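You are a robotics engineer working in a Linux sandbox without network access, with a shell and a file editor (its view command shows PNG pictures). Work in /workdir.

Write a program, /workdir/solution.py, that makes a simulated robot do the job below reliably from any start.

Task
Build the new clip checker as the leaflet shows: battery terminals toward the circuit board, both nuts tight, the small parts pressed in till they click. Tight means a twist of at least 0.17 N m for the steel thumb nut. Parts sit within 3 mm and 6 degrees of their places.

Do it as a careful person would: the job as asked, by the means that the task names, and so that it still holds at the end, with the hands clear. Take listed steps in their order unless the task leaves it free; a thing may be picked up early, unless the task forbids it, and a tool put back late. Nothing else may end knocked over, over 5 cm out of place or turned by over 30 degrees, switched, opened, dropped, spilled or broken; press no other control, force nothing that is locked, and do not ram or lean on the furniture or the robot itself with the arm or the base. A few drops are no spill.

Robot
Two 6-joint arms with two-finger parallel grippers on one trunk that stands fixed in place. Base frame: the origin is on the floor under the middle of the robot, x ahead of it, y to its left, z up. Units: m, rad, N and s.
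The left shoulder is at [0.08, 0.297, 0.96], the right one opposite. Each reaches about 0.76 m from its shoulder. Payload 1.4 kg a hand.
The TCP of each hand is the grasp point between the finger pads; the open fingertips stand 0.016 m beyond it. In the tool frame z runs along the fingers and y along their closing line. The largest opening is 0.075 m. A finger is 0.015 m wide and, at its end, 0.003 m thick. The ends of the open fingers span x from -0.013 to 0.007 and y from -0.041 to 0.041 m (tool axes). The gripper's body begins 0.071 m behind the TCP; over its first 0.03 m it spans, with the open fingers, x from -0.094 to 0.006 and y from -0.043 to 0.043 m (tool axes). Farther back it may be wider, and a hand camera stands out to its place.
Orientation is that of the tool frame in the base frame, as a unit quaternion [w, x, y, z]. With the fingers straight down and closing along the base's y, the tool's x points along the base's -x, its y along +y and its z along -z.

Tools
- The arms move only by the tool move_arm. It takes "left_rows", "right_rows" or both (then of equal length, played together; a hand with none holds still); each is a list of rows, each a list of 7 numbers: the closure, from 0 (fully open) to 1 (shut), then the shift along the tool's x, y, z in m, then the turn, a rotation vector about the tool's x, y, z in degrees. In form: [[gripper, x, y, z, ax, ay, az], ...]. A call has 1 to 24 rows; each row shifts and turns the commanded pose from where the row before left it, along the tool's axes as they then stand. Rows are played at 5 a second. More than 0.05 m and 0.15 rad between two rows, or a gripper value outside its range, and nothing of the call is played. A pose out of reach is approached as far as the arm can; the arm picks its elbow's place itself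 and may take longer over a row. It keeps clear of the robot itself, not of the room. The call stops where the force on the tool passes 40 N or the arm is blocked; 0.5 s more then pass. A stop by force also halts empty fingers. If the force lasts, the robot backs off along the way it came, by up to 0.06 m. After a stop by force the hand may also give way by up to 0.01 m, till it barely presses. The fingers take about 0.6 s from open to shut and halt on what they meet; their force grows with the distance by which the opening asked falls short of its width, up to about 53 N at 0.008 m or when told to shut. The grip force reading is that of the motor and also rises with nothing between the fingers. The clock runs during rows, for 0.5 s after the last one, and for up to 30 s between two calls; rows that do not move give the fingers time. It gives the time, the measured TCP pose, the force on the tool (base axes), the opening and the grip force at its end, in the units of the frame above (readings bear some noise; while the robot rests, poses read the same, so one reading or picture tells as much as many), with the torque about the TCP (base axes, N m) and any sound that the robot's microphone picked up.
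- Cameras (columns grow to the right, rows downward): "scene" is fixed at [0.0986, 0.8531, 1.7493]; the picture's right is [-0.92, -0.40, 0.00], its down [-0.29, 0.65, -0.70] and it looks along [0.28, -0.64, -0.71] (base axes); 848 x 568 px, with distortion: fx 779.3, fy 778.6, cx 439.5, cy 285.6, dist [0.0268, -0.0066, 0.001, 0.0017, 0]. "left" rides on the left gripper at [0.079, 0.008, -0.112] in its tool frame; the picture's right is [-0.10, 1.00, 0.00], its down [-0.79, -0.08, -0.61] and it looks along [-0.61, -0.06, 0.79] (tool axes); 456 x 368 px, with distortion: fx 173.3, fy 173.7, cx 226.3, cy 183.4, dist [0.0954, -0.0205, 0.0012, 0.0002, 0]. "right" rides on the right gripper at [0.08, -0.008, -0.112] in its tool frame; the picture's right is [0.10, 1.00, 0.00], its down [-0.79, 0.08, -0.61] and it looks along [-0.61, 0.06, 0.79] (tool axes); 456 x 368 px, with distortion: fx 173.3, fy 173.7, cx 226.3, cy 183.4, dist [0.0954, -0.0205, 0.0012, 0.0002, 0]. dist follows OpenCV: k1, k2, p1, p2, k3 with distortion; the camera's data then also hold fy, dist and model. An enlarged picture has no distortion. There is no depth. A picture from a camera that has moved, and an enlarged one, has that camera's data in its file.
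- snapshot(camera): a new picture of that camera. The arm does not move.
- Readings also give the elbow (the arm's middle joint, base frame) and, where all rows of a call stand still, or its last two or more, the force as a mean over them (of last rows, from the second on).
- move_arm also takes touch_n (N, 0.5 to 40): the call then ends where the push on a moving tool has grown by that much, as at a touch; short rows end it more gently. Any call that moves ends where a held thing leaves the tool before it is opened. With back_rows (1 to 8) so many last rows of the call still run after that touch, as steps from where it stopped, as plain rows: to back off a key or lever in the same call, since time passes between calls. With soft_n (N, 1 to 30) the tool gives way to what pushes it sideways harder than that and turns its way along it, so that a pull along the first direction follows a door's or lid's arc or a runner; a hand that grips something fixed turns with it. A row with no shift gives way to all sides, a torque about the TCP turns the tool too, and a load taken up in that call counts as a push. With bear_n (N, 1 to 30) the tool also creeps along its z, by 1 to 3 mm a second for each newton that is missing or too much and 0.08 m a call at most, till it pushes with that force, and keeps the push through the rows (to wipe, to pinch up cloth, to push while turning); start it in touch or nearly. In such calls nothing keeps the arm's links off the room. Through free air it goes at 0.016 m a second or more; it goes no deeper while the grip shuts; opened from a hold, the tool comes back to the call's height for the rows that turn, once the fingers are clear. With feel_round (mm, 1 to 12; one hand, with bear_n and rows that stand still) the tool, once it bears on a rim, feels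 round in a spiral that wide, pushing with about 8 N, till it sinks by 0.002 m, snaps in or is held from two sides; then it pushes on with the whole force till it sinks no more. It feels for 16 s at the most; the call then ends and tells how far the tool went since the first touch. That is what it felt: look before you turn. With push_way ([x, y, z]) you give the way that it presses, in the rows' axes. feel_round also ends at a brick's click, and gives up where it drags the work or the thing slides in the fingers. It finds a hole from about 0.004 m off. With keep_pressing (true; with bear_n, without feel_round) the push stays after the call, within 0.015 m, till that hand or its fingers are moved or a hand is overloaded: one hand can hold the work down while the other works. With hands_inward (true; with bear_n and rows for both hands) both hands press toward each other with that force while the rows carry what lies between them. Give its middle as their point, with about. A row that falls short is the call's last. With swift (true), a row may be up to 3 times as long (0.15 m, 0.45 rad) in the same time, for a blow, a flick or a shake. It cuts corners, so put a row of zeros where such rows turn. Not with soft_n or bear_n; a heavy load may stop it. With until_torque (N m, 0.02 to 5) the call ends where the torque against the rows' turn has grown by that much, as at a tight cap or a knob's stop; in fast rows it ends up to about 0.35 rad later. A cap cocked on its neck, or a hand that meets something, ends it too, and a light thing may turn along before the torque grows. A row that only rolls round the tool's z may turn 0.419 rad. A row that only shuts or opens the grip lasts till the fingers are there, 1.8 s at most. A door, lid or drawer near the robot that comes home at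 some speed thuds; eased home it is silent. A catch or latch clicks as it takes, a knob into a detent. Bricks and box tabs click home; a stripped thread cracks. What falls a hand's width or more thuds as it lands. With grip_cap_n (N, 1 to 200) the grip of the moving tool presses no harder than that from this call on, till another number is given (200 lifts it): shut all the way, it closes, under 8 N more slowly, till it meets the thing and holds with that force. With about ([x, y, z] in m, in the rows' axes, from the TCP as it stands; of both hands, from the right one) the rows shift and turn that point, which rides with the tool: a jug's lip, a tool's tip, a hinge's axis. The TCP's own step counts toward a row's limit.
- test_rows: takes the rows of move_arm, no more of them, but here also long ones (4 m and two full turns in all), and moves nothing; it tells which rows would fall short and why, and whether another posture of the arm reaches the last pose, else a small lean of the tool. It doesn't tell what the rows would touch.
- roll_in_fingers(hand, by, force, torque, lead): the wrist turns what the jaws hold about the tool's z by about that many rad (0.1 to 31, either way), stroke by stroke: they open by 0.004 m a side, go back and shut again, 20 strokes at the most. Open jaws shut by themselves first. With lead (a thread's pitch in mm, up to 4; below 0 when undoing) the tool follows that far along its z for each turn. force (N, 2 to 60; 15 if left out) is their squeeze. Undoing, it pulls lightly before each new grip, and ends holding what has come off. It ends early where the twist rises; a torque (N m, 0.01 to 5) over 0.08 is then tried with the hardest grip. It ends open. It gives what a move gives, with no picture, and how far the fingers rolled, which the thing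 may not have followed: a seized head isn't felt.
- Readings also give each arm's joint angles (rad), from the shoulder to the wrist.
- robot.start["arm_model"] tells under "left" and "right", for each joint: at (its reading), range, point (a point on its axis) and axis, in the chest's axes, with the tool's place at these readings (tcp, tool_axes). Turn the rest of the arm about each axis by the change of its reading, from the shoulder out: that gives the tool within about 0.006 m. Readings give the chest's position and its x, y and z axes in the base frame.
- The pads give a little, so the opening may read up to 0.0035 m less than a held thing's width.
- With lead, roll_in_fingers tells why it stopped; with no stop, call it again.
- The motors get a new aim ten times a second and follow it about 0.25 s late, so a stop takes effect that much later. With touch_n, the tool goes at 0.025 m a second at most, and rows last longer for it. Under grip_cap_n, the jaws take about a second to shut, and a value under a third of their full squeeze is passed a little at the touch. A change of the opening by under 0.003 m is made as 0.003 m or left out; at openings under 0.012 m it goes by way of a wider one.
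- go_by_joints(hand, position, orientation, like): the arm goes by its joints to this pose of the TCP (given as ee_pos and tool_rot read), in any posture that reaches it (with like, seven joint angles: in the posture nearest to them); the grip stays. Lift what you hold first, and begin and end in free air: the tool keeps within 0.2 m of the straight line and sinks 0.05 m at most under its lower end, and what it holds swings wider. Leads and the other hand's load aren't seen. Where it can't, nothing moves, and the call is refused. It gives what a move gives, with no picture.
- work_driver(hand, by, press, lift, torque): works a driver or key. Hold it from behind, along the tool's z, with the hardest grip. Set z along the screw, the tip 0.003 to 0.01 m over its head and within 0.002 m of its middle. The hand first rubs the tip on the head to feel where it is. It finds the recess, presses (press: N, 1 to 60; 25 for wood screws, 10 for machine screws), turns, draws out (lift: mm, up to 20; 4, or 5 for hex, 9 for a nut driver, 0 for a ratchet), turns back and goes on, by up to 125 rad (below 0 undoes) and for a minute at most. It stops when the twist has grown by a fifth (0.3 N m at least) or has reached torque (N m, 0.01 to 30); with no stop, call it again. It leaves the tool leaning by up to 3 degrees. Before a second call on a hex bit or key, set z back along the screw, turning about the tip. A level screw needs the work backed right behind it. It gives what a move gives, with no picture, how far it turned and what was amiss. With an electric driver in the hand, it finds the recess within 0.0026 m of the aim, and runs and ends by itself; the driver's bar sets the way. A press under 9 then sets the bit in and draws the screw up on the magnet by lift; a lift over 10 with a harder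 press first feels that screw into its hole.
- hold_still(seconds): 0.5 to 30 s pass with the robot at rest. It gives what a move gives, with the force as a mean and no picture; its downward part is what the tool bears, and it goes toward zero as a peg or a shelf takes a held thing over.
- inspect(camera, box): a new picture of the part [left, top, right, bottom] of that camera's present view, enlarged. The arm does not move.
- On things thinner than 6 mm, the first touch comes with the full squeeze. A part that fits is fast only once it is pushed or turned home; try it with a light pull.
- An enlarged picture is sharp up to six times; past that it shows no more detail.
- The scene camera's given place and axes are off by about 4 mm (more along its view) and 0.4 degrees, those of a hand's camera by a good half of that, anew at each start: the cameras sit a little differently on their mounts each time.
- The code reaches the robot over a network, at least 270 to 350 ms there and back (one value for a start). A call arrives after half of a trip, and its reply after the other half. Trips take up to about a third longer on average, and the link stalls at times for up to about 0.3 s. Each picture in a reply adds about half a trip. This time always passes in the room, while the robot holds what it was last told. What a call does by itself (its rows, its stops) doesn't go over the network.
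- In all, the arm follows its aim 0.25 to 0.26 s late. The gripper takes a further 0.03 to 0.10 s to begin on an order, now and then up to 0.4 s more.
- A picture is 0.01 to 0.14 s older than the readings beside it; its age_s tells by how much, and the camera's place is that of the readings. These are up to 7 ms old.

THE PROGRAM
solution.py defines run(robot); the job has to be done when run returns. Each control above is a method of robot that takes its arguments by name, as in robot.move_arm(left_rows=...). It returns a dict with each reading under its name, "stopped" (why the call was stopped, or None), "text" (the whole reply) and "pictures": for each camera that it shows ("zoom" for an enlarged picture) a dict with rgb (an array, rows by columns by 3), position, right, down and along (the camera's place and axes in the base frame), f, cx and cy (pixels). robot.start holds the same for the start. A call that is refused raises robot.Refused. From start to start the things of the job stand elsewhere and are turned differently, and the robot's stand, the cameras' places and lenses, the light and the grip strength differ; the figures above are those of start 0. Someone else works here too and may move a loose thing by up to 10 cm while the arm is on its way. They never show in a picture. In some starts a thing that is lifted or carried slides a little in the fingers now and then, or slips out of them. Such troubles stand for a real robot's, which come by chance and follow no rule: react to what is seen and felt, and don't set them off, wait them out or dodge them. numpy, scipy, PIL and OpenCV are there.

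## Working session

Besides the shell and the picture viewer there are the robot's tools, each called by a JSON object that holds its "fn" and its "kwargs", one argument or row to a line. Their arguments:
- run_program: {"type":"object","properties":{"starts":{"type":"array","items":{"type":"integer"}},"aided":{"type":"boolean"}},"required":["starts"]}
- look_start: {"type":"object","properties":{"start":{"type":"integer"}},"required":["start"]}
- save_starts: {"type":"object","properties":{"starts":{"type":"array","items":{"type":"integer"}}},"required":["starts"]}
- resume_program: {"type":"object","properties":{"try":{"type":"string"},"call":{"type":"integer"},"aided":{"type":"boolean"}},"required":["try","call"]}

Start 0 reads:
clock: 0.0
left_ee_pos: [0.2942, 0.2618, 1.0149]
left_tool_rot: [-0.002, -0.001, 1.0, -0.002]
left_force: [0.0, 0.0, -0.4]
left_moment: [0.0, 0.0, -0.02]
left_gripper_width: 0.075
left_finger_force: 0.0
left_joint angles: [0.134, 0.044, 0.0, 1.642, 1.459, 1.566, 0.134]
left_elbow: [0.0911, 0.2962, 1.224]
right_ee_pos: [0.2929, -0.4147, 0.9693]
right_tool_rot: [0.0, 0.003, 1.0, -0.009]
right_force: [0.5, 0.5, 0.8]
right_moment: [-0.01, 0.0, -0.04]
right_gripper_width: 0.075
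right_finger_force: 0.1
right_joint angles: [-0.386, 0.099, 0.0, 1.765, 1.272, 1.587, -0.38]
right_elbow: [0.103, -0.317, 1.2232]
chest position: [0.0001, 0.0, 0.96]
chest axes: [[1.0, 0.0004, 0.0], [-0.0004, 1.0, 0.0], [0.0, 0.0, 1.0]]
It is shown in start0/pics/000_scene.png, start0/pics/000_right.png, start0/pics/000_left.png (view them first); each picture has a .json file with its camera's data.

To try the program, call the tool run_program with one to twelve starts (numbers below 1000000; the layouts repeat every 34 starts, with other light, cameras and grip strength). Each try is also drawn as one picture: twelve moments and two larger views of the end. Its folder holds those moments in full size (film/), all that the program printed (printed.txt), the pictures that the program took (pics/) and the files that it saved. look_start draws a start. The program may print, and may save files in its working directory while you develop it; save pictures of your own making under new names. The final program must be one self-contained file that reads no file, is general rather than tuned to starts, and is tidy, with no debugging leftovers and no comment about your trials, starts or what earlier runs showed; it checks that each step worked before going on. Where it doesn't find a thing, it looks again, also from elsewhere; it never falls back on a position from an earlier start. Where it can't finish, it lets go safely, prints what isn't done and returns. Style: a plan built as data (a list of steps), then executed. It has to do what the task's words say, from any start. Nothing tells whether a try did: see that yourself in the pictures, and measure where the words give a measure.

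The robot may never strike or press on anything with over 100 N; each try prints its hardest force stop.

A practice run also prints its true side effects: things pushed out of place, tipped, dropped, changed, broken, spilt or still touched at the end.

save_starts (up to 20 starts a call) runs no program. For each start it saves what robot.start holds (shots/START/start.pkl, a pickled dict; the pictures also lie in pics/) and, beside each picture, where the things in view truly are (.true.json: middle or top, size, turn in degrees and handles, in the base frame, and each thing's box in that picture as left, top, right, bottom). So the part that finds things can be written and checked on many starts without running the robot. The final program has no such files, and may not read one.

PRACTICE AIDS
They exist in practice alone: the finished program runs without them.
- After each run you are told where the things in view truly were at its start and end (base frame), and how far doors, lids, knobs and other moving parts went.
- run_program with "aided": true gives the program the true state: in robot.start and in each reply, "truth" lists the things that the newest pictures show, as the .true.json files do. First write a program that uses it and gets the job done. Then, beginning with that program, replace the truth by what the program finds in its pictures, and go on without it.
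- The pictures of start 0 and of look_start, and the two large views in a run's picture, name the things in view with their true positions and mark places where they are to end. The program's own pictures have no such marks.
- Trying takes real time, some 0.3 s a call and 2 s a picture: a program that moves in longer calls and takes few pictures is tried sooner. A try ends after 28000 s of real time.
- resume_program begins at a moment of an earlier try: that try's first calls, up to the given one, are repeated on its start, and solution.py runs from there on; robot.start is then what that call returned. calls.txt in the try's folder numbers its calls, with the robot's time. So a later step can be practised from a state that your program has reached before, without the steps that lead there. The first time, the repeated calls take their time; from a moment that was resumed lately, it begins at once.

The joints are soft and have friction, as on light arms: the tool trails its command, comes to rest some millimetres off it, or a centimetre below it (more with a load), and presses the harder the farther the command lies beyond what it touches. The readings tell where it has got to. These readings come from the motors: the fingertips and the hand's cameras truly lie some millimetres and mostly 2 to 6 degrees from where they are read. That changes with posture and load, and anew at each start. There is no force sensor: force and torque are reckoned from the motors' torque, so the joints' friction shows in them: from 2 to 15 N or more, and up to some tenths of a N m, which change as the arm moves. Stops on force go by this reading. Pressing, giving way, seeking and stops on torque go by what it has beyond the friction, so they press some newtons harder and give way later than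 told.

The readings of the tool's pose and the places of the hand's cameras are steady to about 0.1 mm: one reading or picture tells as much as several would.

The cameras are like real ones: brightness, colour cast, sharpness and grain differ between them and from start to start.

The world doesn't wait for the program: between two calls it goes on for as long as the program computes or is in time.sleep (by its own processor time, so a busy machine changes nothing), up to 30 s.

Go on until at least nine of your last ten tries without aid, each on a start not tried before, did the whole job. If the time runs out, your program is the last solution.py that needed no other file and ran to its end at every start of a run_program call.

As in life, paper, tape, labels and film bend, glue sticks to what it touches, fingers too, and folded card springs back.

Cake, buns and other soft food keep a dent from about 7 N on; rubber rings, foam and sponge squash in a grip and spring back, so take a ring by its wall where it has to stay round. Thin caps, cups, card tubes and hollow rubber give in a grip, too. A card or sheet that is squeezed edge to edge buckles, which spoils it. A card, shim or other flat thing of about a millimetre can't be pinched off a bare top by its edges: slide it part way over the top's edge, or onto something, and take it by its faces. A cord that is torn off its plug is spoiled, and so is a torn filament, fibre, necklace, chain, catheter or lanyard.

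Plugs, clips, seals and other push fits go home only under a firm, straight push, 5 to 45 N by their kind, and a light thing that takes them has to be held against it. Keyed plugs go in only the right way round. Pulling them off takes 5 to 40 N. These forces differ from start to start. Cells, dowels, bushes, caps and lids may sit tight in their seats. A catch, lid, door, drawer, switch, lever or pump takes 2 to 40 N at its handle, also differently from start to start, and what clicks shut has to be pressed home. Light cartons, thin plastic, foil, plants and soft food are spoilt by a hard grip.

```bash
cd /workdir; ls -laR . | head -50; cat start0/pics/*.json; nproc; free -g; python3 -V; pip list 2>/dev/null
```

```text
.:
total 16
drwxr-xr-x  4 agent agent 4096 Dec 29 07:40 .
drwxr-xr-x 22 root  root  4096 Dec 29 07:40 ..
drwxr-xr-x  2 agent agent 4096 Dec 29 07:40 pics
drwxr-xr-x  3 agent agent 4096 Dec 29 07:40 start0

./pics:
total 8
drwxr-xr-x 2 agent agent 4096 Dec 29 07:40 .
drwxr-xr-x 4 agent agent 4096 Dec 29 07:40 ..

./start0:
total 12
drwxr-xr-x 3 agent agent 4096 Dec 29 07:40 .
drwxr-xr-x 4 agent agent 4096 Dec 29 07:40 ..
drwxr-xr-x 2 agent agent 4096 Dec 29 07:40 pics

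./start0/pics:
total 1140
drwxr-xr-x 2 agent agent   4096 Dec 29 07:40 .
drwxr-xr-x 3 agent agent   4096 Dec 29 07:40 ..
-rw-r--r-- 1 agent agent    276 Jan  1  1970 000_left.json
-rw-r--r-- 1 agent agent 245057 Jan  1  1970 000_left.png
-rw-r--r-- 1 agent agent    278 Jan  1  1970 000_right.json
-rw-r--r-- 1 agent agent 212276 Jan  1  1970 000_right.png
-rw-r--r-- 1 agent agent    275 Jan  1  1970 000_scene.json
-rw-r--r-- 1 agent agent 686690 Jan  1  1970 000_scene.png
{"position": [0.2143, 0.2708, 1.1269], "right": [0.0965, 0.9953, -0.0042], "down": [0.7897, -0.074, 0.609], "along": [0.6059, -0.0621, -0.7931], "f": 173.3, "cx": 226.3, "cy": 183.4, "fy": 173.7, "dist": [0.0954, -0.0205, 0.0012, 0.0002, 0], "model": "radial", "age_s": 0.105}{"position": [0.2125, -0.4204, 1.0826], "right": [-0.0919, 0.9956, -0.0173], "down": [0.7876, 0.0833, 0.6105], "along": [0.6093, 0.0424, -0.7918], "f": 173.3, "cx": 226.3, "cy": 183.4, "fy": 173.7, "dist": [0.0954, -0.0205, 0.0012, 0.0002, 0], "model": "radial", "age_s": 0.122}{"position": [0.0986, 0.8531, 1.7493], "right": [-0.9166, -0.3997, 0.0], "down": [-0.2851, 0.6537, -0.701], "along": [0.2802, -0.6425, -0.7132], "f": 779.3, "cx": 439.5, "cy": 285.6, "fy": 778.6, "dist": [0.0268, -0.0066, 0.001, 0.0017, 0], "model": "radial", "age_s": 0.118}2
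               total        used        free      shared  buff/cache   available
Mem:               3           0           3           0           0           3
Swap:              0           0           0
Python 3.13.15
```

View /workdir/start0/pics/000_scene.png

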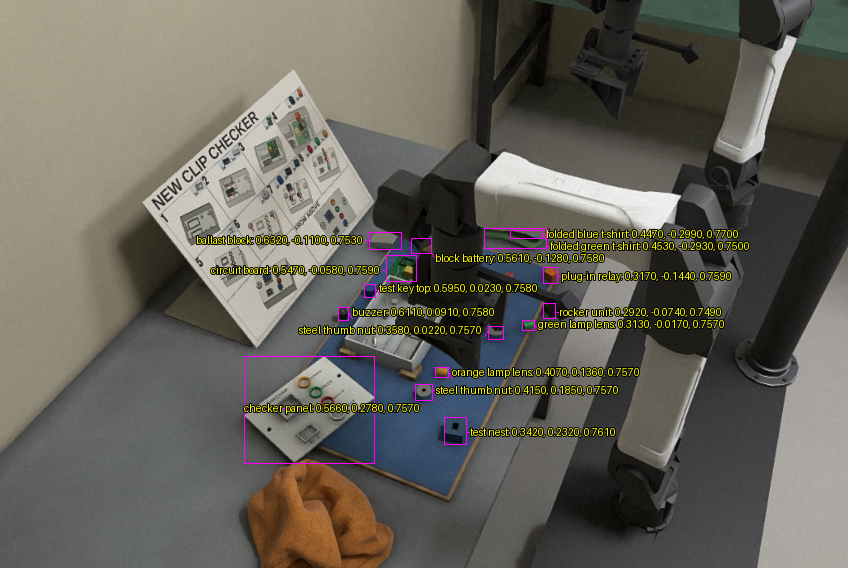

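View /workdir/start0/pics/000_right.png

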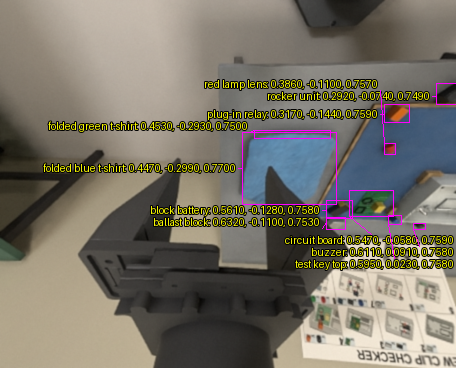

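View /workdir/start0/pics/000_left.png

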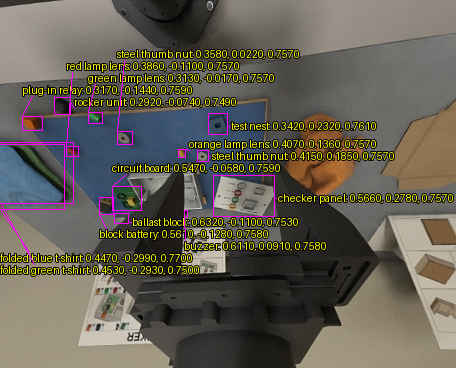

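{"fn": "save_starts", "kwargs": {
  "starts": [0,1,2,3,4,5,6,7,8,9,10,11,12,13,14,15,16,17,18,19]
}}

```text
shots/0: start.pkl, pics/000_scene.true.json, pics/000_right.true.json, pics/000_left.true.json
shots/1: start.pkl, pics/000_scene.true.json, pics/000_right.true.json, pics/000_left.true.json
shots/2: start.pkl, pics/000_scene.true.json, pics/000_right.true.json, pics/000_left.true.json
shots/3: start.pkl, pics/000_scene.true.json, pics/000_right.true.json, pics/000_left.true.json
shots/4: start.pkl, pics/000_scene.true.json, pics/000_right.true.json, pics/000_left.true.json
shots/5: start.pkl, pics/000_scene.true.json, pics/000_right.true.json, pics/000_left.true.json
shots/6: start.pkl, pics/000_scene.true.json, pics/000_right.true.json, pics/000_left.true.json
shots/7: start.pkl, pics/000_scene.true.json, pics/000_right.true.json, pics/000_left.true.json
shots/8: start.pkl, pics/000_scene.true.json, pics/000_right.true.json, pics/000_left.true.json
shots/9: start.pkl, pics/000_scene.true.json, pics/000_right.true.json, pics/000_left.true.json
shots/10: start.pkl, pics/000_scene.true.json, pics/000_right.true.json, pics/000_left.true.json
shots/11: start.pkl, pics/000_scene.true.json, pics/000_right.true.json, pics/000_left.true.json
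shots/12: start.pkl, pics/000_scene.true.json, pics/000_right.true.json, pics/000_left.true.json
shots/13: start.pkl, pics/000_scene.true.json, pics/000_right.true.json, pics/000_left.true.json
shots/14: start.pkl, pics/000_scene.true.json, pics/000_right.true.json, pics/000_left.true.json
shots/15: start.pkl, pics/000_scene.true.json, pics/000_right.true.json, pics/000_left.true.json
shots/16: start.pkl, pics/000_scene.true.json, pics/000_right.true.json, pics/000_left.true.json
shots/17: start.pkl, pics/000_scene.true.json, pics/000_right.true.json, pics/000_left.true.json
shots/18: start.pkl, pics/000_scene.true.json, pics/000_right.true.json, pics/000_left.true.json
shots/19: start.pkl, pics/000_scene.true.json, pics/000_right.true.json, pics/000_left.true.json
```

{"fn": "look_start", "kwargs": {
  "start": 1
}}

```text
clock: 0.0
left_ee_pos: [0.3225, 0.2295, 0.9702]
left_tool_rot: [0.004, -0.001, 1.0, -0.005]
left_force: [0.3, -0.1, 0.1]
left_moment: [-0.02, 0.0, 0.01]
left_gripper_width: 0.0749
left_finger_force: 0.1
left_joint angles: [0.22, 0.152, 0.0, 1.7, 1.279, 1.562, 0.222]
left_elbow: [0.118, 0.2869, 1.2209]
right_ee_pos: [0.2935, -0.4137, 0.9672]
right_tool_rot: [-0.001, 0.001, 1.0, -0.008]
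right_force: [-0.7, -0.5, 0.2]
right_moment: [0.02, 0.01, 0.01]
right_gripper_width: 0.0749
right_finger_force: 0.0
right_joint angles: [-0.38, 0.103, 0.0, 1.768, 1.267, 1.587, -0.379]
right_elbow: [0.1041, -0.3171, 1.2232]
chest position: [-0.0002, -0.0001, 0.96]
chest axes: [[1.0, 0.0, 0.0], [0.0, 1.0, 0.0], [0.0, 0.0, 1.0]]
pictures: runs/002_start1/pics/000_scene.png, runs/002_start1/pics/000_right.png, runs/002_start1/pics/000_left.png
```

```bash
cd /workdir; ls shots/0 shots/0/pics; cat shots/0/pics/000_scene.true.json; echo; cat shots/0/pics/000_left.true.json; echo; python3 -c "
import pickle
s=pickle.load(open('shots/0/start.pkl','rb'))
for k,v in s.items():
    if k=='pictures':
        for c,p in v.items(): print(c,{a:(b if a!='rgb' else b.shape) for a,b in p.items()})
    else: print(k,v)
"; python3 -c "
import numpy,scipy,cv2,PIL;print(numpy.__version__,scipy.__version__,cv2.__version__,PIL.__version__)"; python3 -c "import matplotlib; print(matplotlib.__version__)"; python3 -c "import torch"; python3 -c "import sklearn"; which gcc g++ cc
```

```text
shots/0:
pics
start.pkl

shots/0/pics:
000_left.json
000_left.png
000_left.true.json
000_right.json
000_right.png
000_right.true.json
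000_scene.json
000_scene.png
000_scene.true.json
{"time_s": 0.0, "things": [{"name": "ballast block", "centre": [0.632, -0.11, 0.753], "size": [0.05, 0.03, 0.016], "yaw": 3.0, "tilt": 13, "foot_top_z": [0.74, 0.767], "box": [369, 232, 401, 249]}, {"name": "block battery", "centre": [0.561, -0.128, 0.758], "size": [0.049, 0.026, 0.017], "yaw": 147.0, "tilt": 0, "foot_top_z": [0.75, 0.767], "box": [411, 238, 431, 253]}, {"name": "circuit board", "centre": [0.547, -0.058, 0.759], "size": [0.056, 0.088, 0.019], "yaw": -90.0, "tilt": 0, "foot_top_z": [0.75, 0.769], "box": [386, 255, 416, 281]}, {"name": "checker panel", "centre": [0.566, 0.278, 0.757], "size": [0.16, 0.12, 0.015], "yaw": -109.0, "tilt": 0, "foot_top_z": [0.75, 0.765], "box": [244, 356, 374, 463]}, {"name": "plug-in relay", "centre": [0.317, -0.144, 0.759], "size": [0.015, 0.019, 0.018], "yaw": -108.0, "tilt": 0, "foot_top_z": [0.75, 0.768], "box": [543, 267, 557, 283]}, {"name": "buzzer", "centre": [0.611, 0.091, 0.758], "size": [0.016, 0.016, 0.016], "yaw": 40.0, "tilt": 0, "foot_top_z": [0.75, 0.766], "box": [338, 307, 348, 320]}, {"name": "test nest", "centre": [0.342, 0.232, 0.761], "size": [0.03, 0.028, 0.023], "yaw": 103.0, "tilt": 0, "foot_top_z": [0.75, 0.773], "box": [444, 417, 466, 444]}, {"name": "rocker unit", "centre": [0.292, -0.074, 0.749], "size": [0.022, 0.015, 0.018], "yaw": 141.0, "tilt": 0, "foot_top_z": [0.74, 0.758], "box": [543, 303, 555, 318]}, {"name": "test key top", "centre": [0.595, 0.023, 0.758], "size": [0.018, 0.018, 0.017], "yaw": -43.0, "tilt": 0, "foot_top_z": [0.75, 0.767], "box": [364, 284, 375, 297]}, {"name": "orange lamp lens", "centre": [0.407, 0.136, 0.757], "size": [0.014, 0.014, 0.018], "yaw": -77.0, "tilt": 90, "foot_top_z": [0.749, 0.765], "box": [435, 367, 448, 377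]}, {"name": "green lamp lens", "centre": [0.313, -0.017, 0.757], "size": [0.014, 0.014, 0.018], "yaw": 136.0, "tilt": 90, "foot_top_z": [0.749, 0.765], "box": [522, 320, 534, 330]}, {"name": "red lamp lens", "centre": [0.386, -0.11, 0.757], "size": [0.014, 0.014, 0.018], "yaw": -57.0, "tilt": 90, "foot_top_z": [0.749, 0.765]}, {"name": "steel thumb nut", "centre": [0.358, 0.022, 0.757], "size": [0.025, 0.025, 0.014], "yaw": -37.0, "tilt": 0, "foot_top_z": [0.75, 0.764], "box": [488, 326, 503, 339]}, {"name": "steel thumb nut", "centre": [0.415, 0.185, 0.757], "size": [0.025, 0.025, 0.014], "yaw": -142.0, "tilt": 0, "foot_top_z": [0.75, 0.764], "box": [415, 384, 432, 400]}, {"name": "folded blue t-shirt", "centre": [0.447, -0.299, 0.77], "size": [0.18, 0.199, 0.02], "yaw": -89.0, "tilt": 0, "foot_top_z": [0.76, 0.781], "box": [510, 230, 542, 238]}, {"name": "folded green t-shirt", "centre": [0.453, -0.293, 0.75], "size": [0.18, 0.199, 0.02], "yaw": -91.0, "tilt": 0, "foot_top_z": [0.737, 0.762], "box": [484, 228, 546, 248]}]}
{"time_s": 0.0, "things": [{"name": "ballast block", "centre": [0.632, -0.11, 0.753], "size": [0.05, 0.03, 0.016], "yaw": 3.0, "tilt": 13, "foot_top_z": [0.74, 0.767], "box": [114, 213, 128, 223]}, {"name": "block battery", "centre": [0.561, -0.128, 0.758], "size": [0.049, 0.026, 0.017], "yaw": 147.0, "tilt": 0, "foot_top_z": [0.75, 0.767], "box": [99, 197, 113, 214]}, {"name": "circuit board", "centre": [0.547, -0.058, 0.759], "size": [0.056, 0.088, 0.019], "yaw": -90.0, "tilt": 0, "foot_top_z": [0.75, 0.769], "box": [112, 186, 141, 210]}, {"name": "checker panel", "centre": [0.566, 0.278, 0.757], "size": [0.16, 0.12, 0.015], "yaw": -109.0, "tilt": 0, "foot_top_z": [0.75, 0.765], "box": [213, 175, 274, 216]}, {"name": "plug-in relay", "centre": [0.317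, -0.144, 0.759], "size": [0.015, 0.019, 0.018], "yaw": -108.0, "tilt": 0, "foot_top_z": [0.75, 0.768], "box": [22, 116, 42, 130]}, {"name": "buzzer", "centre": [0.611, 0.091, 0.758], "size": [0.016, 0.016, 0.016], "yaw": 40.0, "tilt": 0, "foot_top_z": [0.75, 0.766], "box": [184, 210, 187, 216]}, {"name": "test nest", "centre": [0.342, 0.232, 0.761], "size": [0.03, 0.028, 0.023], "yaw": 103.0, "tilt": 0, "foot_top_z": [0.75, 0.773], "box": [208, 113, 227, 134]}, {"name": "rocker unit", "centre": [0.292, -0.074, 0.749], "size": [0.022, 0.015, 0.018], "yaw": 141.0, "tilt": 0, "foot_top_z": [0.74, 0.758], "box": [54, 97, 70, 114]}, {"name": "test key top", "centre": [0.595, 0.023, 0.758], "size": [0.018, 0.018, 0.017], "yaw": -43.0, "tilt": 0, "foot_top_z": [0.75, 0.767]}, {"name": "orange lamp lens", "centre": [0.407, 0.136, 0.757], "size": [0.014, 0.014, 0.018], "yaw": -77.0, "tilt": 90, "foot_top_z": [0.749, 0.765], "box": [178, 149, 185, 157]}, {"name": "green lamp lens", "centre": [0.313, -0.017, 0.757], "size": [0.014, 0.014, 0.018], "yaw": 136.0, "tilt": 90, "foot_top_z": [0.749, 0.765], "box": [88, 112, 102, 123]}, {"name": "red lamp lens", "centre": [0.386, -0.11, 0.757], "size": [0.014, 0.014, 0.018], "yaw": -57.0, "tilt": 90, "foot_top_z": [0.749, 0.765], "box": [66, 146, 78, 156]}, {"name": "steel thumb nut", "centre": [0.358, 0.022, 0.757], "size": [0.025, 0.025, 0.014], "yaw": -37.0, "tilt": 0, "foot_top_z": [0.75, 0.764], "box": [117, 131, 132, 144]}, {"name": "steel thumb nut", "centre": [0.415, 0.185, 0.757], "size": [0.025, 0.025, 0.014], "yaw": -142.0, "tilt": 0, "foot_top_z": [0.75, 0.764], "box": [197, 150, 208, 161]}, {"name": "folded blue t-shirt", "centre": [0.447, -0.299, 0.77], "size": [0.18, 0.199, 0.02], "yaw": -89.0, "tilt": 0, "foot_top_z": [0.76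, 0.781], "box": [-5, 144, 64, 209]}, {"name": "folded green t-shirt", "centre": [0.453, -0.293, 0.75], "size": [0.18, 0.199, 0.02], "yaw": -91.0, "tilt": 0, "foot_top_z": [0.737, 0.762], "box": [-5, 142, 73, 203]}]}
stopped None
text clock: 0.0
left_ee_pos: [0.2942, 0.2618, 1.0149]
left_tool_rot: [-0.002, -0.001, 1.0, -0.002]
left_force: [0.0, 0.0, -0.4]
left_moment: [0.0, 0.0, -0.02]
left_gripper_width: 0.075
left_finger_force: 0.0
left_joint angles: [0.134, 0.044, 0.0, 1.642, 1.459, 1.566, 0.134]
left_elbow: [0.0911, 0.2962, 1.224]
right_ee_pos: [0.2929, -0.4147, 0.9693]
right_tool_rot: [0.0, 0.003, 1.0, -0.009]
right_force: [0.5, 0.5, 0.8]
right_moment: [-0.01, 0.0, -0.04]
right_gripper_width: 0.075
right_finger_force: 0.1
right_joint angles: [-0.386, 0.099, 0.0, 1.765, 1.272, 1.587, -0.38]
right_elbow: [0.103, -0.317, 1.2232]
chest position: [0.0001, 0.0, 0.96]
chest axes: [[1.0, 0.0004, 0.0], [-0.0004, 1.0, 0.0], [0.0, 0.0, 1.0]]
clock 0.0
left_ee_pos [0.2942, 0.2618, 1.0149]
left_tool_rot [-0.002, -0.001, 1.0, -0.002]
left_force [0.0, 0.0, -0.4]
left_moment [0.0, 0.0, -0.02]
left_gripper_width 0.075
left_finger_force 0.0
left_joint angles [0.134, 0.044, 0.0, 1.642, 1.459, 1.566, 0.134]
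left_elbow [0.0911, 0.2962, 1.224]
right_ee_pos [0.2929, -0.4147, 0.9693]
right_tool_rot [0.0, 0.003, 1.0, -0.009]
right_force [0.5, 0.5, 0.8]
right_moment [-0.01, 0.0, -0.04]
right_gripper_width 0.075
right_finger_force 0.1
right_joint angles [-0.386, 0.099, 0.0, 1.765, 1.272, 1.587, -0.38]
right_elbow [0.103, -0.317, 1.2232]
chest position [0.0001, 0.0, 0.96]
chest axes [[1.0, 0.0004, 0.0], [-0.0004, 1.0, 0.0], [0.0, 0.0, 1.0]]
scene {'position': array([0.0986, 0.8531, 1.7493]), 'right': array([-0.9166, -0.3997,  0.    ]), 'down': array([-0.2851,  0.6537, -0.701 ]), 'along': array([ 0.2802, -0.6425, -0.7132]), 'f': 779.3, 'cx': 439.5, 'cy': 285.6, 'fy': 778.6, 'dist': array([ 0.0268, -0.0066,  0.001 ,  0.0017,  0.    ]), 'model': 'radial', 'age_s': 0.118, 'rgb': (568, 848, 3)}
right {'position': array([ 0.2125, -0.4204,  1.0826]), 'right': array([-0.0919,  0.9956, -0.0173]), 'down': array([0.7876, 0.0833, 0.6105]), 'along': array([ 0.6093,  0.0424, -0.7918]), 'f': 173.3, 'cx': 226.3, 'cy': 183.4, 'fy': 173.7, 'dist': array([ 0.0954, -0.0205,  0.0012,  0.0002,  0.    ]), 'model': 'radial', 'age_s': 0.122, 'rgb': (368, 456, 3)}
left {'position': array([0.2143, 0.2708, 1.1269]), 'right': array([ 0.0965,  0.9953, -0.0042]), 'down': array([ 0.7897, -0.074 ,  0.609 ]), 'along': array([ 0.6059, -0.0621, -0.7931]), 'f': 173.3, 'cx': 226.3, 'cy': 183.4, 'fy': 173.7, 'dist': array([ 0.0954, -0.0205,  0.0012,  0.0002,  0.    ]), 'model': 'radial', 'age_s': 0.105, 'rgb': (368, 456, 3)}
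arm_model {'left': {'at': [0.13387, 0.04328, 0.0, 1.64288, 1.45857, 1.56608, 0.13456], 'range': [[-2.58309, 3.01942], [-1.53589, 2.05949], [0.0, 0.0], [0.03491, 3.05433], [-1.53589, 1.53589], [0.03491, 3.10669], [-2.05949, 2.05949]], 'point': [[0.06, 0.3, -0.0409], [0.0798, 0.2973, 0.0], [0.0798, 0.2973, 0.0], [0.0911, 0.2958, 0.2638], [0.3392, 0.2624, 0.2952], [0.3781, 0.2571, 0.221], [0.3388, 0.2623, 0.1859]], 'axis': [[0.0, 0.0, -1.0], [0.1335, 0.991, 0.0], [0.0, 0.0, 0.0], [0.1335, 0.991, 0.0], [0.1335, 0.991, 0.0], [0.991, -0.1335, -0.0031], [0.0037, 0.0042, 1.0]], 'slides': [False, False, False, False, False, False, False], 'tcp': [0.2943, 0.2617, 0.055], 'tool_axes': [[-1.0, -0.0006, 0.0037], [-0.0006, 1.0, -0.0042], [-0.0037, -0.0042, -1.0]]}, 'right': {'at': [-0.38537, 0.09931, 0.0, 1.76366, 1.27147, 1.58703, -0.37978], 'range': [[-2.58309, 3.01942], [-1.53589, 2.05949], [0.0, 0.0], [0.03491, 3.05433], [-1.53589, 1.53589], [0.03491, 3.10669], [-2.05949, 2.05949]], 'point': [[0.06, -0.3, -0.0409], [0.0785, -0.3075, 0.0], [0.0785, -0.3075, 0.0], [0.1028, -0.3173, 0.2627], [0.3362, -0.412, 0.2496], [0.3733, -0.4271, 0.1758], [0.3367, -0.4129, 0.1403]], 'axis': [[0.0, 0.0, 1.0], [0.3759, 0.9267, 0.0], [0.0, 0.0, 0.0], [0.3759, 0.9267, 0.0], [0.3759, 0.9267, 0.0], [-0.9266, 0.3759, -0.007], [0.0004, -0.0177, -0.9998]], 'slides': [False, False, False, False, False, False, False], 'tcp': [0.2928, -0.4149, 0.0093], 'tool_axes': [[-1.0, 0.0056, -0.0005], [0.0056, 0.9998, -0.0177], [0.0004, -0.0177, -0.9998]]}}
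2.3.5 1.16.1 4.12.0 12.3.0Traceback (most recent call last):
  File "<string>", line 1, in <module>
    import matplotlib; print(matplotlib.__version__)
    ^^^^^^^^^^^^^^^^^
ModuleNotFoundError: No module named 'matplotlib'
Traceback (most recent call last):
  File "<string>", line 1, in <module>
    import torch
ModuleNotFoundError: No module named 'torch'
Traceback (most recent call last):
  File "<string>", line 1, in <module>
    import sklearn
ModuleNotFoundError: No module named 'sklearn'
which: no gcc in (/usr/local/sbin:/usr/local/bin:/usr/sbin:/usr/bin:/sbin:/bin)
which: no g++ in (/usr/local/sbin:/usr/local/bin:/usr/sbin:/usr/bin:/sbin:/bin)
which: no cc in (/usr/local/sbin:/usr/local/bin:/usr/sbin:/usr/bin:/sbin:/bin)
```

View /workdir/runs/002_start1/pics/000_scene.png

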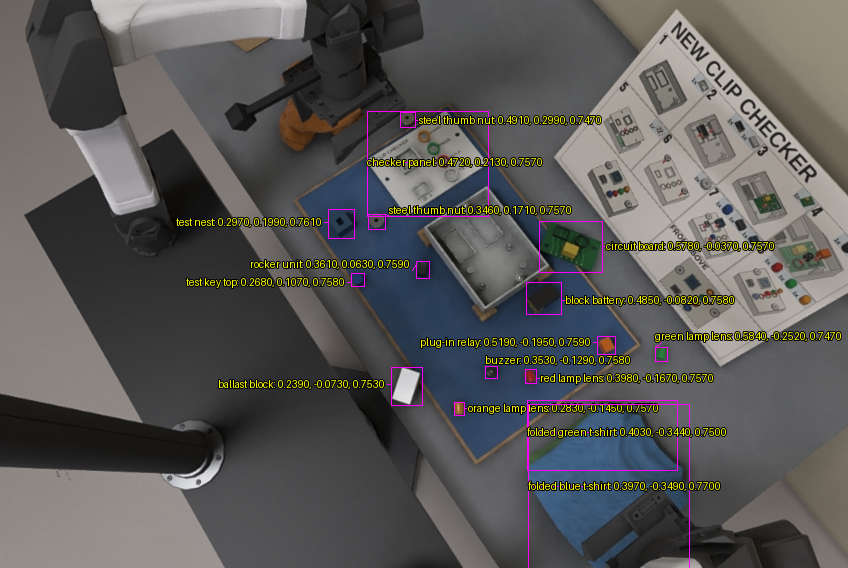

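```bash
cd /workdir; mkdir -p dev; cat > dev/sheet.py <<'E'
import pickle,numpy as np,sys
from PIL import Image
ims=[]
for i in range(20):
    s=pickle.load(open(f'shots/{i}/start.pkl','rb'))
    p=s['pictures']['scene']
    print(i,p['position'],p['along'],p['f'],s['left_ee_pos'],s['right_ee_pos'],s['chest position'],s['chest axes'][0], s['pictures']['left']['f'], s['pictures']['left']['rgb'].shape,p['rgb'].shape)
    ims.append(Image.fromarray(p['rgb']))
for k in range(0,20,4):
    S=Image.new('RGB',(848*2,568*2))
    for j,im in enumerate(ims[k:k+4]): S.paste(im,((j%2)*848,(j//2)*568))
    S.save(f'dev/sheet{k//4}.png')
E
python3 dev/sheet.py
cat > solution.py <<'E'
import numpy as np
from PIL import Image
def run(robot):
    print([m for m in dir(robot) if not m.startswith('_')])
    print(robot.start.get('truth'))
    for box in ([555,5,848,201],[555,100,848,296],[555,180,848,376],[610,20,752,115],[400,180,580,320],[360,100,500,215]):
        r=robot.inspect(camera='scene',box=box)
        print(r['text'])
        z=r['pictures']['zoom']
        print({a:(b if a!='rgb' else b.shape) for a,b in z.items()})
E
```

```text
0 [0.0986 0.8531 1.7493] [ 0.2802 -0.6425 -0.7132] 779.3 [0.2942, 0.2618, 1.0149] [0.2929, -0.4147, 0.9693] [0.0001, 0.0, 0.96] [1.0, 0.0004, 0.0] 173.3 (368, 456, 3) (568, 848, 3)
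1 [ 0.2024 -0.2234  1.7861] [ 0.1593  0.2301 -0.96  ] 690.9 [0.3225, 0.2295, 0.9702] [0.2935, -0.4137, 0.9672] [-0.0002, -0.0001, 0.96] [1.0, 0.0, 0.0] 173.3 (368, 456, 3) (568, 848, 3)
2 [0.0962 0.7053 1.5227] [ 0.2763 -0.6435 -0.7139] 738.8 [0.257, 0.2971, 0.9714] [0.2719, 0.0275, 0.9699] [-0.0001, 0.0002, 0.96] [1.0, 0.0, 0.0] 173.3 (368, 456, 3) (568, 848, 3)
3 [ 0.2401 -0.9746  1.5679] [ 0.0734  0.8154 -0.5742] 779.3 [0.3311, 0.2134, 0.971] [0.32, -0.0932, 0.9708] [-0.0, 0.0, 0.96] [1.0, 0.0, 0.0] 173.3 (368, 456, 3) (568, 848, 3)
4 [ 0.1979 -0.6038  1.4478] [ 0.1447  0.714  -0.6851] 741.6 [0.2739, 0.2851, 0.9713] [0.2711, -0.0249, 0.9706] [0.0001, 0.0001, 0.96] [1.0, 0.0, 0.0] 173.3 (368, 456, 3) (568, 848, 3)
5 [0.4287 0.6303 1.4244] [ 0.0643 -0.7211 -0.6898] 695.9 [0.3005, 0.1457, 0.9713] [0.266, -0.4553, 1.0168] [0.0001, -0.0001, 0.9601] [1.0, 0.0, 0.0] 173.3 (368, 456, 3) (568, 848, 3)
6 [ 0.3428 -0.5913  1.5721] [ 0.1121  0.6933 -0.7119] 779.3 [0.2788, 0.2779, 0.9929] [0.2989, -0.3996, 0.9671] [-0.0001, 0.0, 0.9601] [1.0, 0.0004, 0.0] 173.3 (368, 456, 3) (568, 848, 3)
7 [ 0.2228 -0.6512  1.459 ] [ 0.034   0.7376 -0.6744] 704.8 [0.3162, 0.2344, 1.0141] [0.2674, -0.0516, 0.9712] [0.0002, 0.0002, 0.96] [1.0, 0.0004, 0.0] 173.3 (368, 456, 3) (568, 848, 3)
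8 [0.2496 0.8365 1.4575] [ 0.1048 -0.7048 -0.7016] 772.2 [0.3406, 0.321, 0.9714] [0.2716, -0.0342, 0.9722] [0.0, 0.0001, 0.96] [1.0, 0.0004, 0.0] 173.3 (368, 456, 3) (568, 848, 3)
9 [0.1199 0.8257 1.3387] [ 0.3525 -0.7651 -0.5388] 760.8 [0.3009, 0.256, 1.0179] [0.2719, -0.0351, 1.0004] [0.0001, 0.0, 0.96] [1.0, 0.0, 0.0] 173.3 (368, 456, 3) (568, 848, 3)
10 [0.2088 0.306  1.7376] [ 0.0875 -0.3506 -0.9324] 632.0 [0.3172, 0.1019, 0.9714] [0.3015, -0.1445, 0.9709] [-0.0, -0.0001, 0.96] [1.0, 0.0, 0.0] 173.3 (368, 456, 3) (568, 848, 3)
11 [0.0814 0.7015 1.3682] [ 0.3835 -0.6834 -0.6212] 640.4 [0.2945, 0.1512, 1.0176] [0.2839, -0.4277, 0.9701] [0.0001, 0.0, 0.9603] [1.0, 0.0004, 0.0] 173.3 (368, 456, 3) (568, 848, 3)
12 [ 0.1959 -0.2295  1.7419] [ 0.2423  0.1872 -0.952 ] 659.3 [0.3183, 0.1035, 0.9708] [0.2433, -0.4846, 1.0164] [0.0001, -0.0001, 0.96] [1.0, 0.0004, 0.0] 173.3 (368, 456, 3) (568, 848, 3)
13 [ 0.1205 -0.5716  1.3598] [ 0.2494  0.7808 -0.5728] 758.0 [0.3172, 0.2912, 0.9703] [0.2723, -0.0084, 0.9704] [0.0001, -0.0, 0.9601] [1.0, 0.0, 0.0] 173.3 (368, 456, 3) (568, 848, 3)
14 [ 0.3411 -0.6092  1.4673] [ 0.124   0.7342 -0.6675] 779.3 [0.2917, 0.1625, 1.0305] [0.311, -0.1136, 0.9709] [-0.0001, 0.0, 0.96] [1.0, 0.0, 0.0] 173.3 (368, 456, 3) (568, 848, 3)
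15 [ 0.2099 -0.6063  1.543 ] [ 0.1222  0.6245 -0.7714] 755.5 [0.3165, 0.1089, 0.9709] [0.2861, -0.1719, 1.0184] [-0.0001, 0.0001, 0.96] [1.0, 0.0, 0.0] 173.3 (368, 456, 3) (568, 848, 3)
16 [ 0.2238 -0.4202  1.7164] [ 0.0861  0.4309 -0.8983] 779.3 [0.2866, 0.1705, 1.0262] [0.2784, -0.4406, 0.9905] [0.0001, 0.0001, 0.96] [1.0, 0.0004, 0.0] 173.3 (368, 456, 3) (568, 848, 3)
17 [ 0.0314 -0.0794  1.7848] [ 0.4291  0.1307 -0.8937] 779.3 [0.326, 0.2277, 0.9721] [0.2809, -0.4387, 0.9961] [-0.0002, 0.0001, 0.96] [1.0, 0.0, 0.0] 173.3 (368, 456, 3) (568, 848, 3)
18 [ 0.2681 -0.0569  1.8103] [ 0.1547  0.0636 -0.9859] 585.2 [0.3078, 0.248, 0.9713] [0.298, -0.3978, 0.9691] [-0.0, -0.0001, 0.9601] [1.0, 0.0, 0.0] 173.3 (368, 456, 3) (568, 848, 3)
19 [0.1523 0.6132 1.4528] [ 0.3889 -0.616  -0.685 ] 753.4 [0.2867, 0.1669, 1.031] [0.2895, -0.4239, 1.0183] [0.0002, 0.0001, 0.96] [1.0, 0.0, 0.0] 173.3 (368, 456, 3) (568, 848, 3)
```

{"fn": "run_program", "kwargs": {
  "starts": [1],
  "aided": true
}}

```text
start 1: the program ran to its end; ended at 3 s after 6 calls; force stops 0; side effects: none; picture: runs/003_start1/film.png
truly, at the start (base frame, m): ballast block middle [0.239, -0.073, 0.753], turned 37.0 degrees; block battery middle [0.485, -0.082, 0.758], turned -179.0 degrees; circuit board middle [0.578, -0.037, 0.757], turned 34.0 degrees; checker panel middle [0.472, 0.213, 0.757], turned 0.0 degrees; plug-in relay middle [0.519, -0.195, 0.759], turned -10.0 degrees; buzzer middle [0.353, -0.129, 0.758], turned 144.0 degrees; test nest middle [0.297, 0.199, 0.761], turned 92.0 degrees; rocker unit middle [0.361, 0.063, 0.759], turned -136.0 degrees; test key top middle [0.268, 0.107, 0.758], turned -20.0 degrees; orange lamp lens middle [0.283, -0.145,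 0.757], turned 151.0 degrees; green lamp lens middle [0.584, -0.252, 0.747], turned 131.0 degrees; red lamp lens middle [0.398, -0.167, 0.757], turned -23.0 degrees; steel thumb nut middle [0.491, 0.299, 0.747], turned 174.0 degrees; steel thumb nut middle [0.346, 0.171, 0.757], turned 126.0 degrees; folded blue t-shirt middle [0.397, -0.349, 0.77], turned -89.0 degrees; folded green t-shirt middle [0.403, -0.344, 0.75], turned -91.0 degrees
truly, at the end (base frame, m): ballast block middle [0.239, -0.073, 0.753], turned 37.0 degrees; block battery middle [0.485, -0.082, 0.758], turned -179.0 degrees; circuit board middle [0.578, -0.037, 0.757], turned 34.0 degrees; checker panel middle [0.472, 0.213, 0.757], turned 0.0 degrees; plug-in relay middle [0.519, -0.195, 0.759], turned -10.0 degrees; buzzer middle [0.353, -0.129, 0.758], turned 144.0 degrees; test nest middle [0.297, 0.199, 0.761], turned 92.0 degrees; rocker unit middle [0.361, 0.063, 0.759], turned -136.0 degrees; test key top middle [0.268, 0.107, 0.758], turned -20.0 degrees; orange lamp lens middle [0.283, -0.145, 0.757], turned 151.0 degrees; green lamp lens middle [0.584, -0.252, 0.747], turned 131.0 degrees; red lamp lens middle [0.398, -0.167, 0.757], turned -23.0 degrees; steel thumb nut middle [0.491, 0.299, 0.747], turned 174.0 degrees; steel thumb nut middle [0.346, 0.171, 0.757], turned 126.0 degrees; folded blue t-shirt middle [0.397, -0.349, 0.77], turned -89.0 degrees; folded green t-shirt middle [0.403, -0.344, 0.75], turned -91.0 degrees
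.018], 'yaw': -23.0, 'tilt': 90, 'foot_top_z': [0.749, 0.765]}, {'name': 'steel thumb nut', 'centre': [0.491, 0.299, 0.747], 'size': [0.025, 0.025, 0.014], 'yaw': 174.0, 'tilt': 0, 'foot_top_z': [0.74, 0.754]}, {'name': 'steel thumb nut', 'centre': [0.346, 0.171, 0.757], 'size': [0.025, 0.025, 0.014], 'yaw': 126.0, 'tilt': 0, 'foot_top_z': [0.75, 0.764]}, {'name': 'folded blue t-shirt', 'centre': [0.397, -0.349, 0.77], 'size': [0.18, 0.199, 0.02], 'yaw': -89.0, 'tilt': 0, 'foot_top_z': [0.76, 0.781]}, {'name': 'folded green t-shirt', 'centre': [0.403, -0.344, 0.75], 'size': [0.18, 0.199, 0.02], 'yaw': -91.0, 'tilt': 0, 'foot_top_z': [0.737, 0.762]}]
2.92 times; it has an f, cx and cy of its own
{'position': array([ 0.2024, -0.2234,  1.7861]), 'right': array([ 0.8223, -0.5691,  0.    ]), 'down': array([-0.5464, -0.7894, -0.2799]), 'along': array([ 0.1593,  0.2301, -0.96  ]), 'f': 2019.3, 'cx': -334.0, 'cy': 817.2, 'age_s': 0.069, 'rgb': (572, 848, 3)}
2.92 times; it has an f, cx and cy of its own
{'position': array([ 0.2024, -0.2234,  1.7861]), 'right': array([ 0.8223, -0.5691,  0.    ]), 'down': array([-0.5464, -0.7894, -0.2799]), 'along': array([ 0.1593,  0.2301, -0.96  ]), 'f': 2018.4, 'cx': -334.2, 'cy': 541.4, 'age_s': 0.091, 'rgb': (572, 848, 3)}
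2.92 times; it has an f, cx and cy of its own
{'position': array([ 0.2024, -0.2234,  1.7861]), 'right': array([ 0.8223, -0.5691,  0.    ]), 'down': array([-0.5464, -0.7894, -0.2799]), 'along': array([ 0.1593,  0.2301, -0.96  ]), 'f': 2017.5, 'cx': -334.1, 'cy': 308.2, 'age_s': 0.058, 'rgb': (572, 848, 3)}
6.02 times; it has an f, cx and cy of its own
{'position': array([ 0.2024, -0.2234,  1.7861]), 'right': array([ 0.8223, -0.5691,  0.    ]), 'down': array([-0.5464, -0.7894, -0.2799]), 'along': array([ 0.1593,  0.2301, -0.96  ]), 'f': 4160.1, 'cx': -1018.7, 'cy': 1593.0, 'age_s': 0.059, 'rgb': (572, 848, 3)}
4.08 times; it has an f, cx and cy of its own
{'position': array([ 0.2024, -0.2234,  1.7861]), 'right': array([ 0.8223, -0.5691,  0.    ]), 'down': array([-0.5464, -0.7894, -0.2799]), 'along': array([ 0.1593,  0.2301, -0.96  ]), 'f': 2821.0, 'cx': 218.4, 'cy': 431.3, 'age_s': 0.091, 'rgb': (572, 848, 3)}
4.97 times; it has an f, cx and cy of its own
{'position': array([ 0.2024, -0.2234,  1.7861]), 'right': array([ 0.8223, -0.5691,  0.    ]), 'down': array([-0.5464, -0.7894, -0.2799]), 'along': array([ 0.1593,  0.2301, -0.96  ]), 'f': 3434.8, 'cx': 471.4, 'cy': 922.6, 'age_s': 0.095, 'rgb': (572, 848, 3)}
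```

```bash
cd /workdir; ls -R runs/003_start1; head -c 1500 runs/003_start1/printed.txt; cat runs/003_start1/calls.txt
```

```text
runs/003_start1:
calls.txt
film
film.png
pics
printed.txt
solution.py

runs/003_start1/film:
00_0s.png
01_0s.png
02_0s.png
03_0s.png
04_0s.png
05_0s.png
06_3s.png
07_3s.png
08_3s.png
09_3s.png
10_3s.png
11_3s.png

runs/003_start1/pics:
000_left.json
000_left.png
000_right.json
000_right.png
000_scene.json
000_scene.png
001_zoom.json
001_zoom.png
002_zoom.json
002_zoom.png
003_zoom.json
003_zoom.png
004_zoom.json
004_zoom.png
005_zoom.json
005_zoom.png
006_zoom.json
006_zoom.png
['Refused', 'start']
[{'name': 'ballast block', 'centre': [0.239, -0.073, 0.753], 'size': [0.05, 0.03, 0.016], 'yaw': 37.0, 'tilt': 12, 'foot_top_z': [0.74, 0.767]}, {'name': 'block battery', 'centre': [0.485, -0.082, 0.758], 'size': [0.049, 0.026, 0.017], 'yaw': -179.0, 'tilt': 0, 'foot_top_z': [0.75, 0.767]}, {'name': 'circuit board', 'centre': [0.578, -0.037, 0.757], 'size': [0.056, 0.088, 0.019], 'yaw': 34.0, 'tilt': 9, 'foot_top_z': [0.74, 0.774]}, {'name': 'checker panel', 'centre': [0.472, 0.213, 0.757], 'size': [0.16, 0.12, 0.015], 'yaw': 0.0, 'tilt': 0, 'foot_top_z': [0.75, 0.765]}, {'name': 'plug-in relay', 'centre': [0.519, -0.195, 0.759], 'size': [0.015, 0.019, 0.018], 'yaw': -10.0, 'tilt': 0, 'foot_top_z': [0.75, 0.768]}, {'name': 'buzzer', 'centre': [0.353, -0.129, 0.758], 'size': [0.016, 0.016, 0.016], 'yaw': 144.0, 'tilt': 0, 'foot_top_z': [0.75, 0.766]}, {'name': 'test nest', 'centre': [0.297, 0.199, 0.761], 'size': [0.03, 0.028, 0.023], 'yaw': 92.0, 'tilt': 0, 'foot_top_z': [0.75, 0.773]}, {'name': 'rocker unit', 'centre': [0.361, 0.063, 0.759], 'size': [0.022, 0.015, 0.018], 'yaw': -136.0, 'tilt': 0, 'foot_top_z': [0.75, 0.768]}, {'name': 'test key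 top', 'centre': [0.268, 0.107, 0.758], 'size': [0.018, 0.018, 0.017], 'yaw': -20.0, 'tilt': 0, 'foot_top_z': [0.75, 0.767]}, {'name': 'orange lamp lens', 'centre': [0.283, -0.145, 0.757], 'size': [0.014, 0.014, 0.018], 'yaw': 151.0, 'tilt': 90, 'foot_top_z': [0.749, 0.765]}, {'name': 'green lamp lens', 'centre': 1 0.2 s inspect
2 0.7 s inspect
3 1.3 s inspect
4 1.9 s inspect
5 2.4 s inspect
6 3.0 s inspect
```

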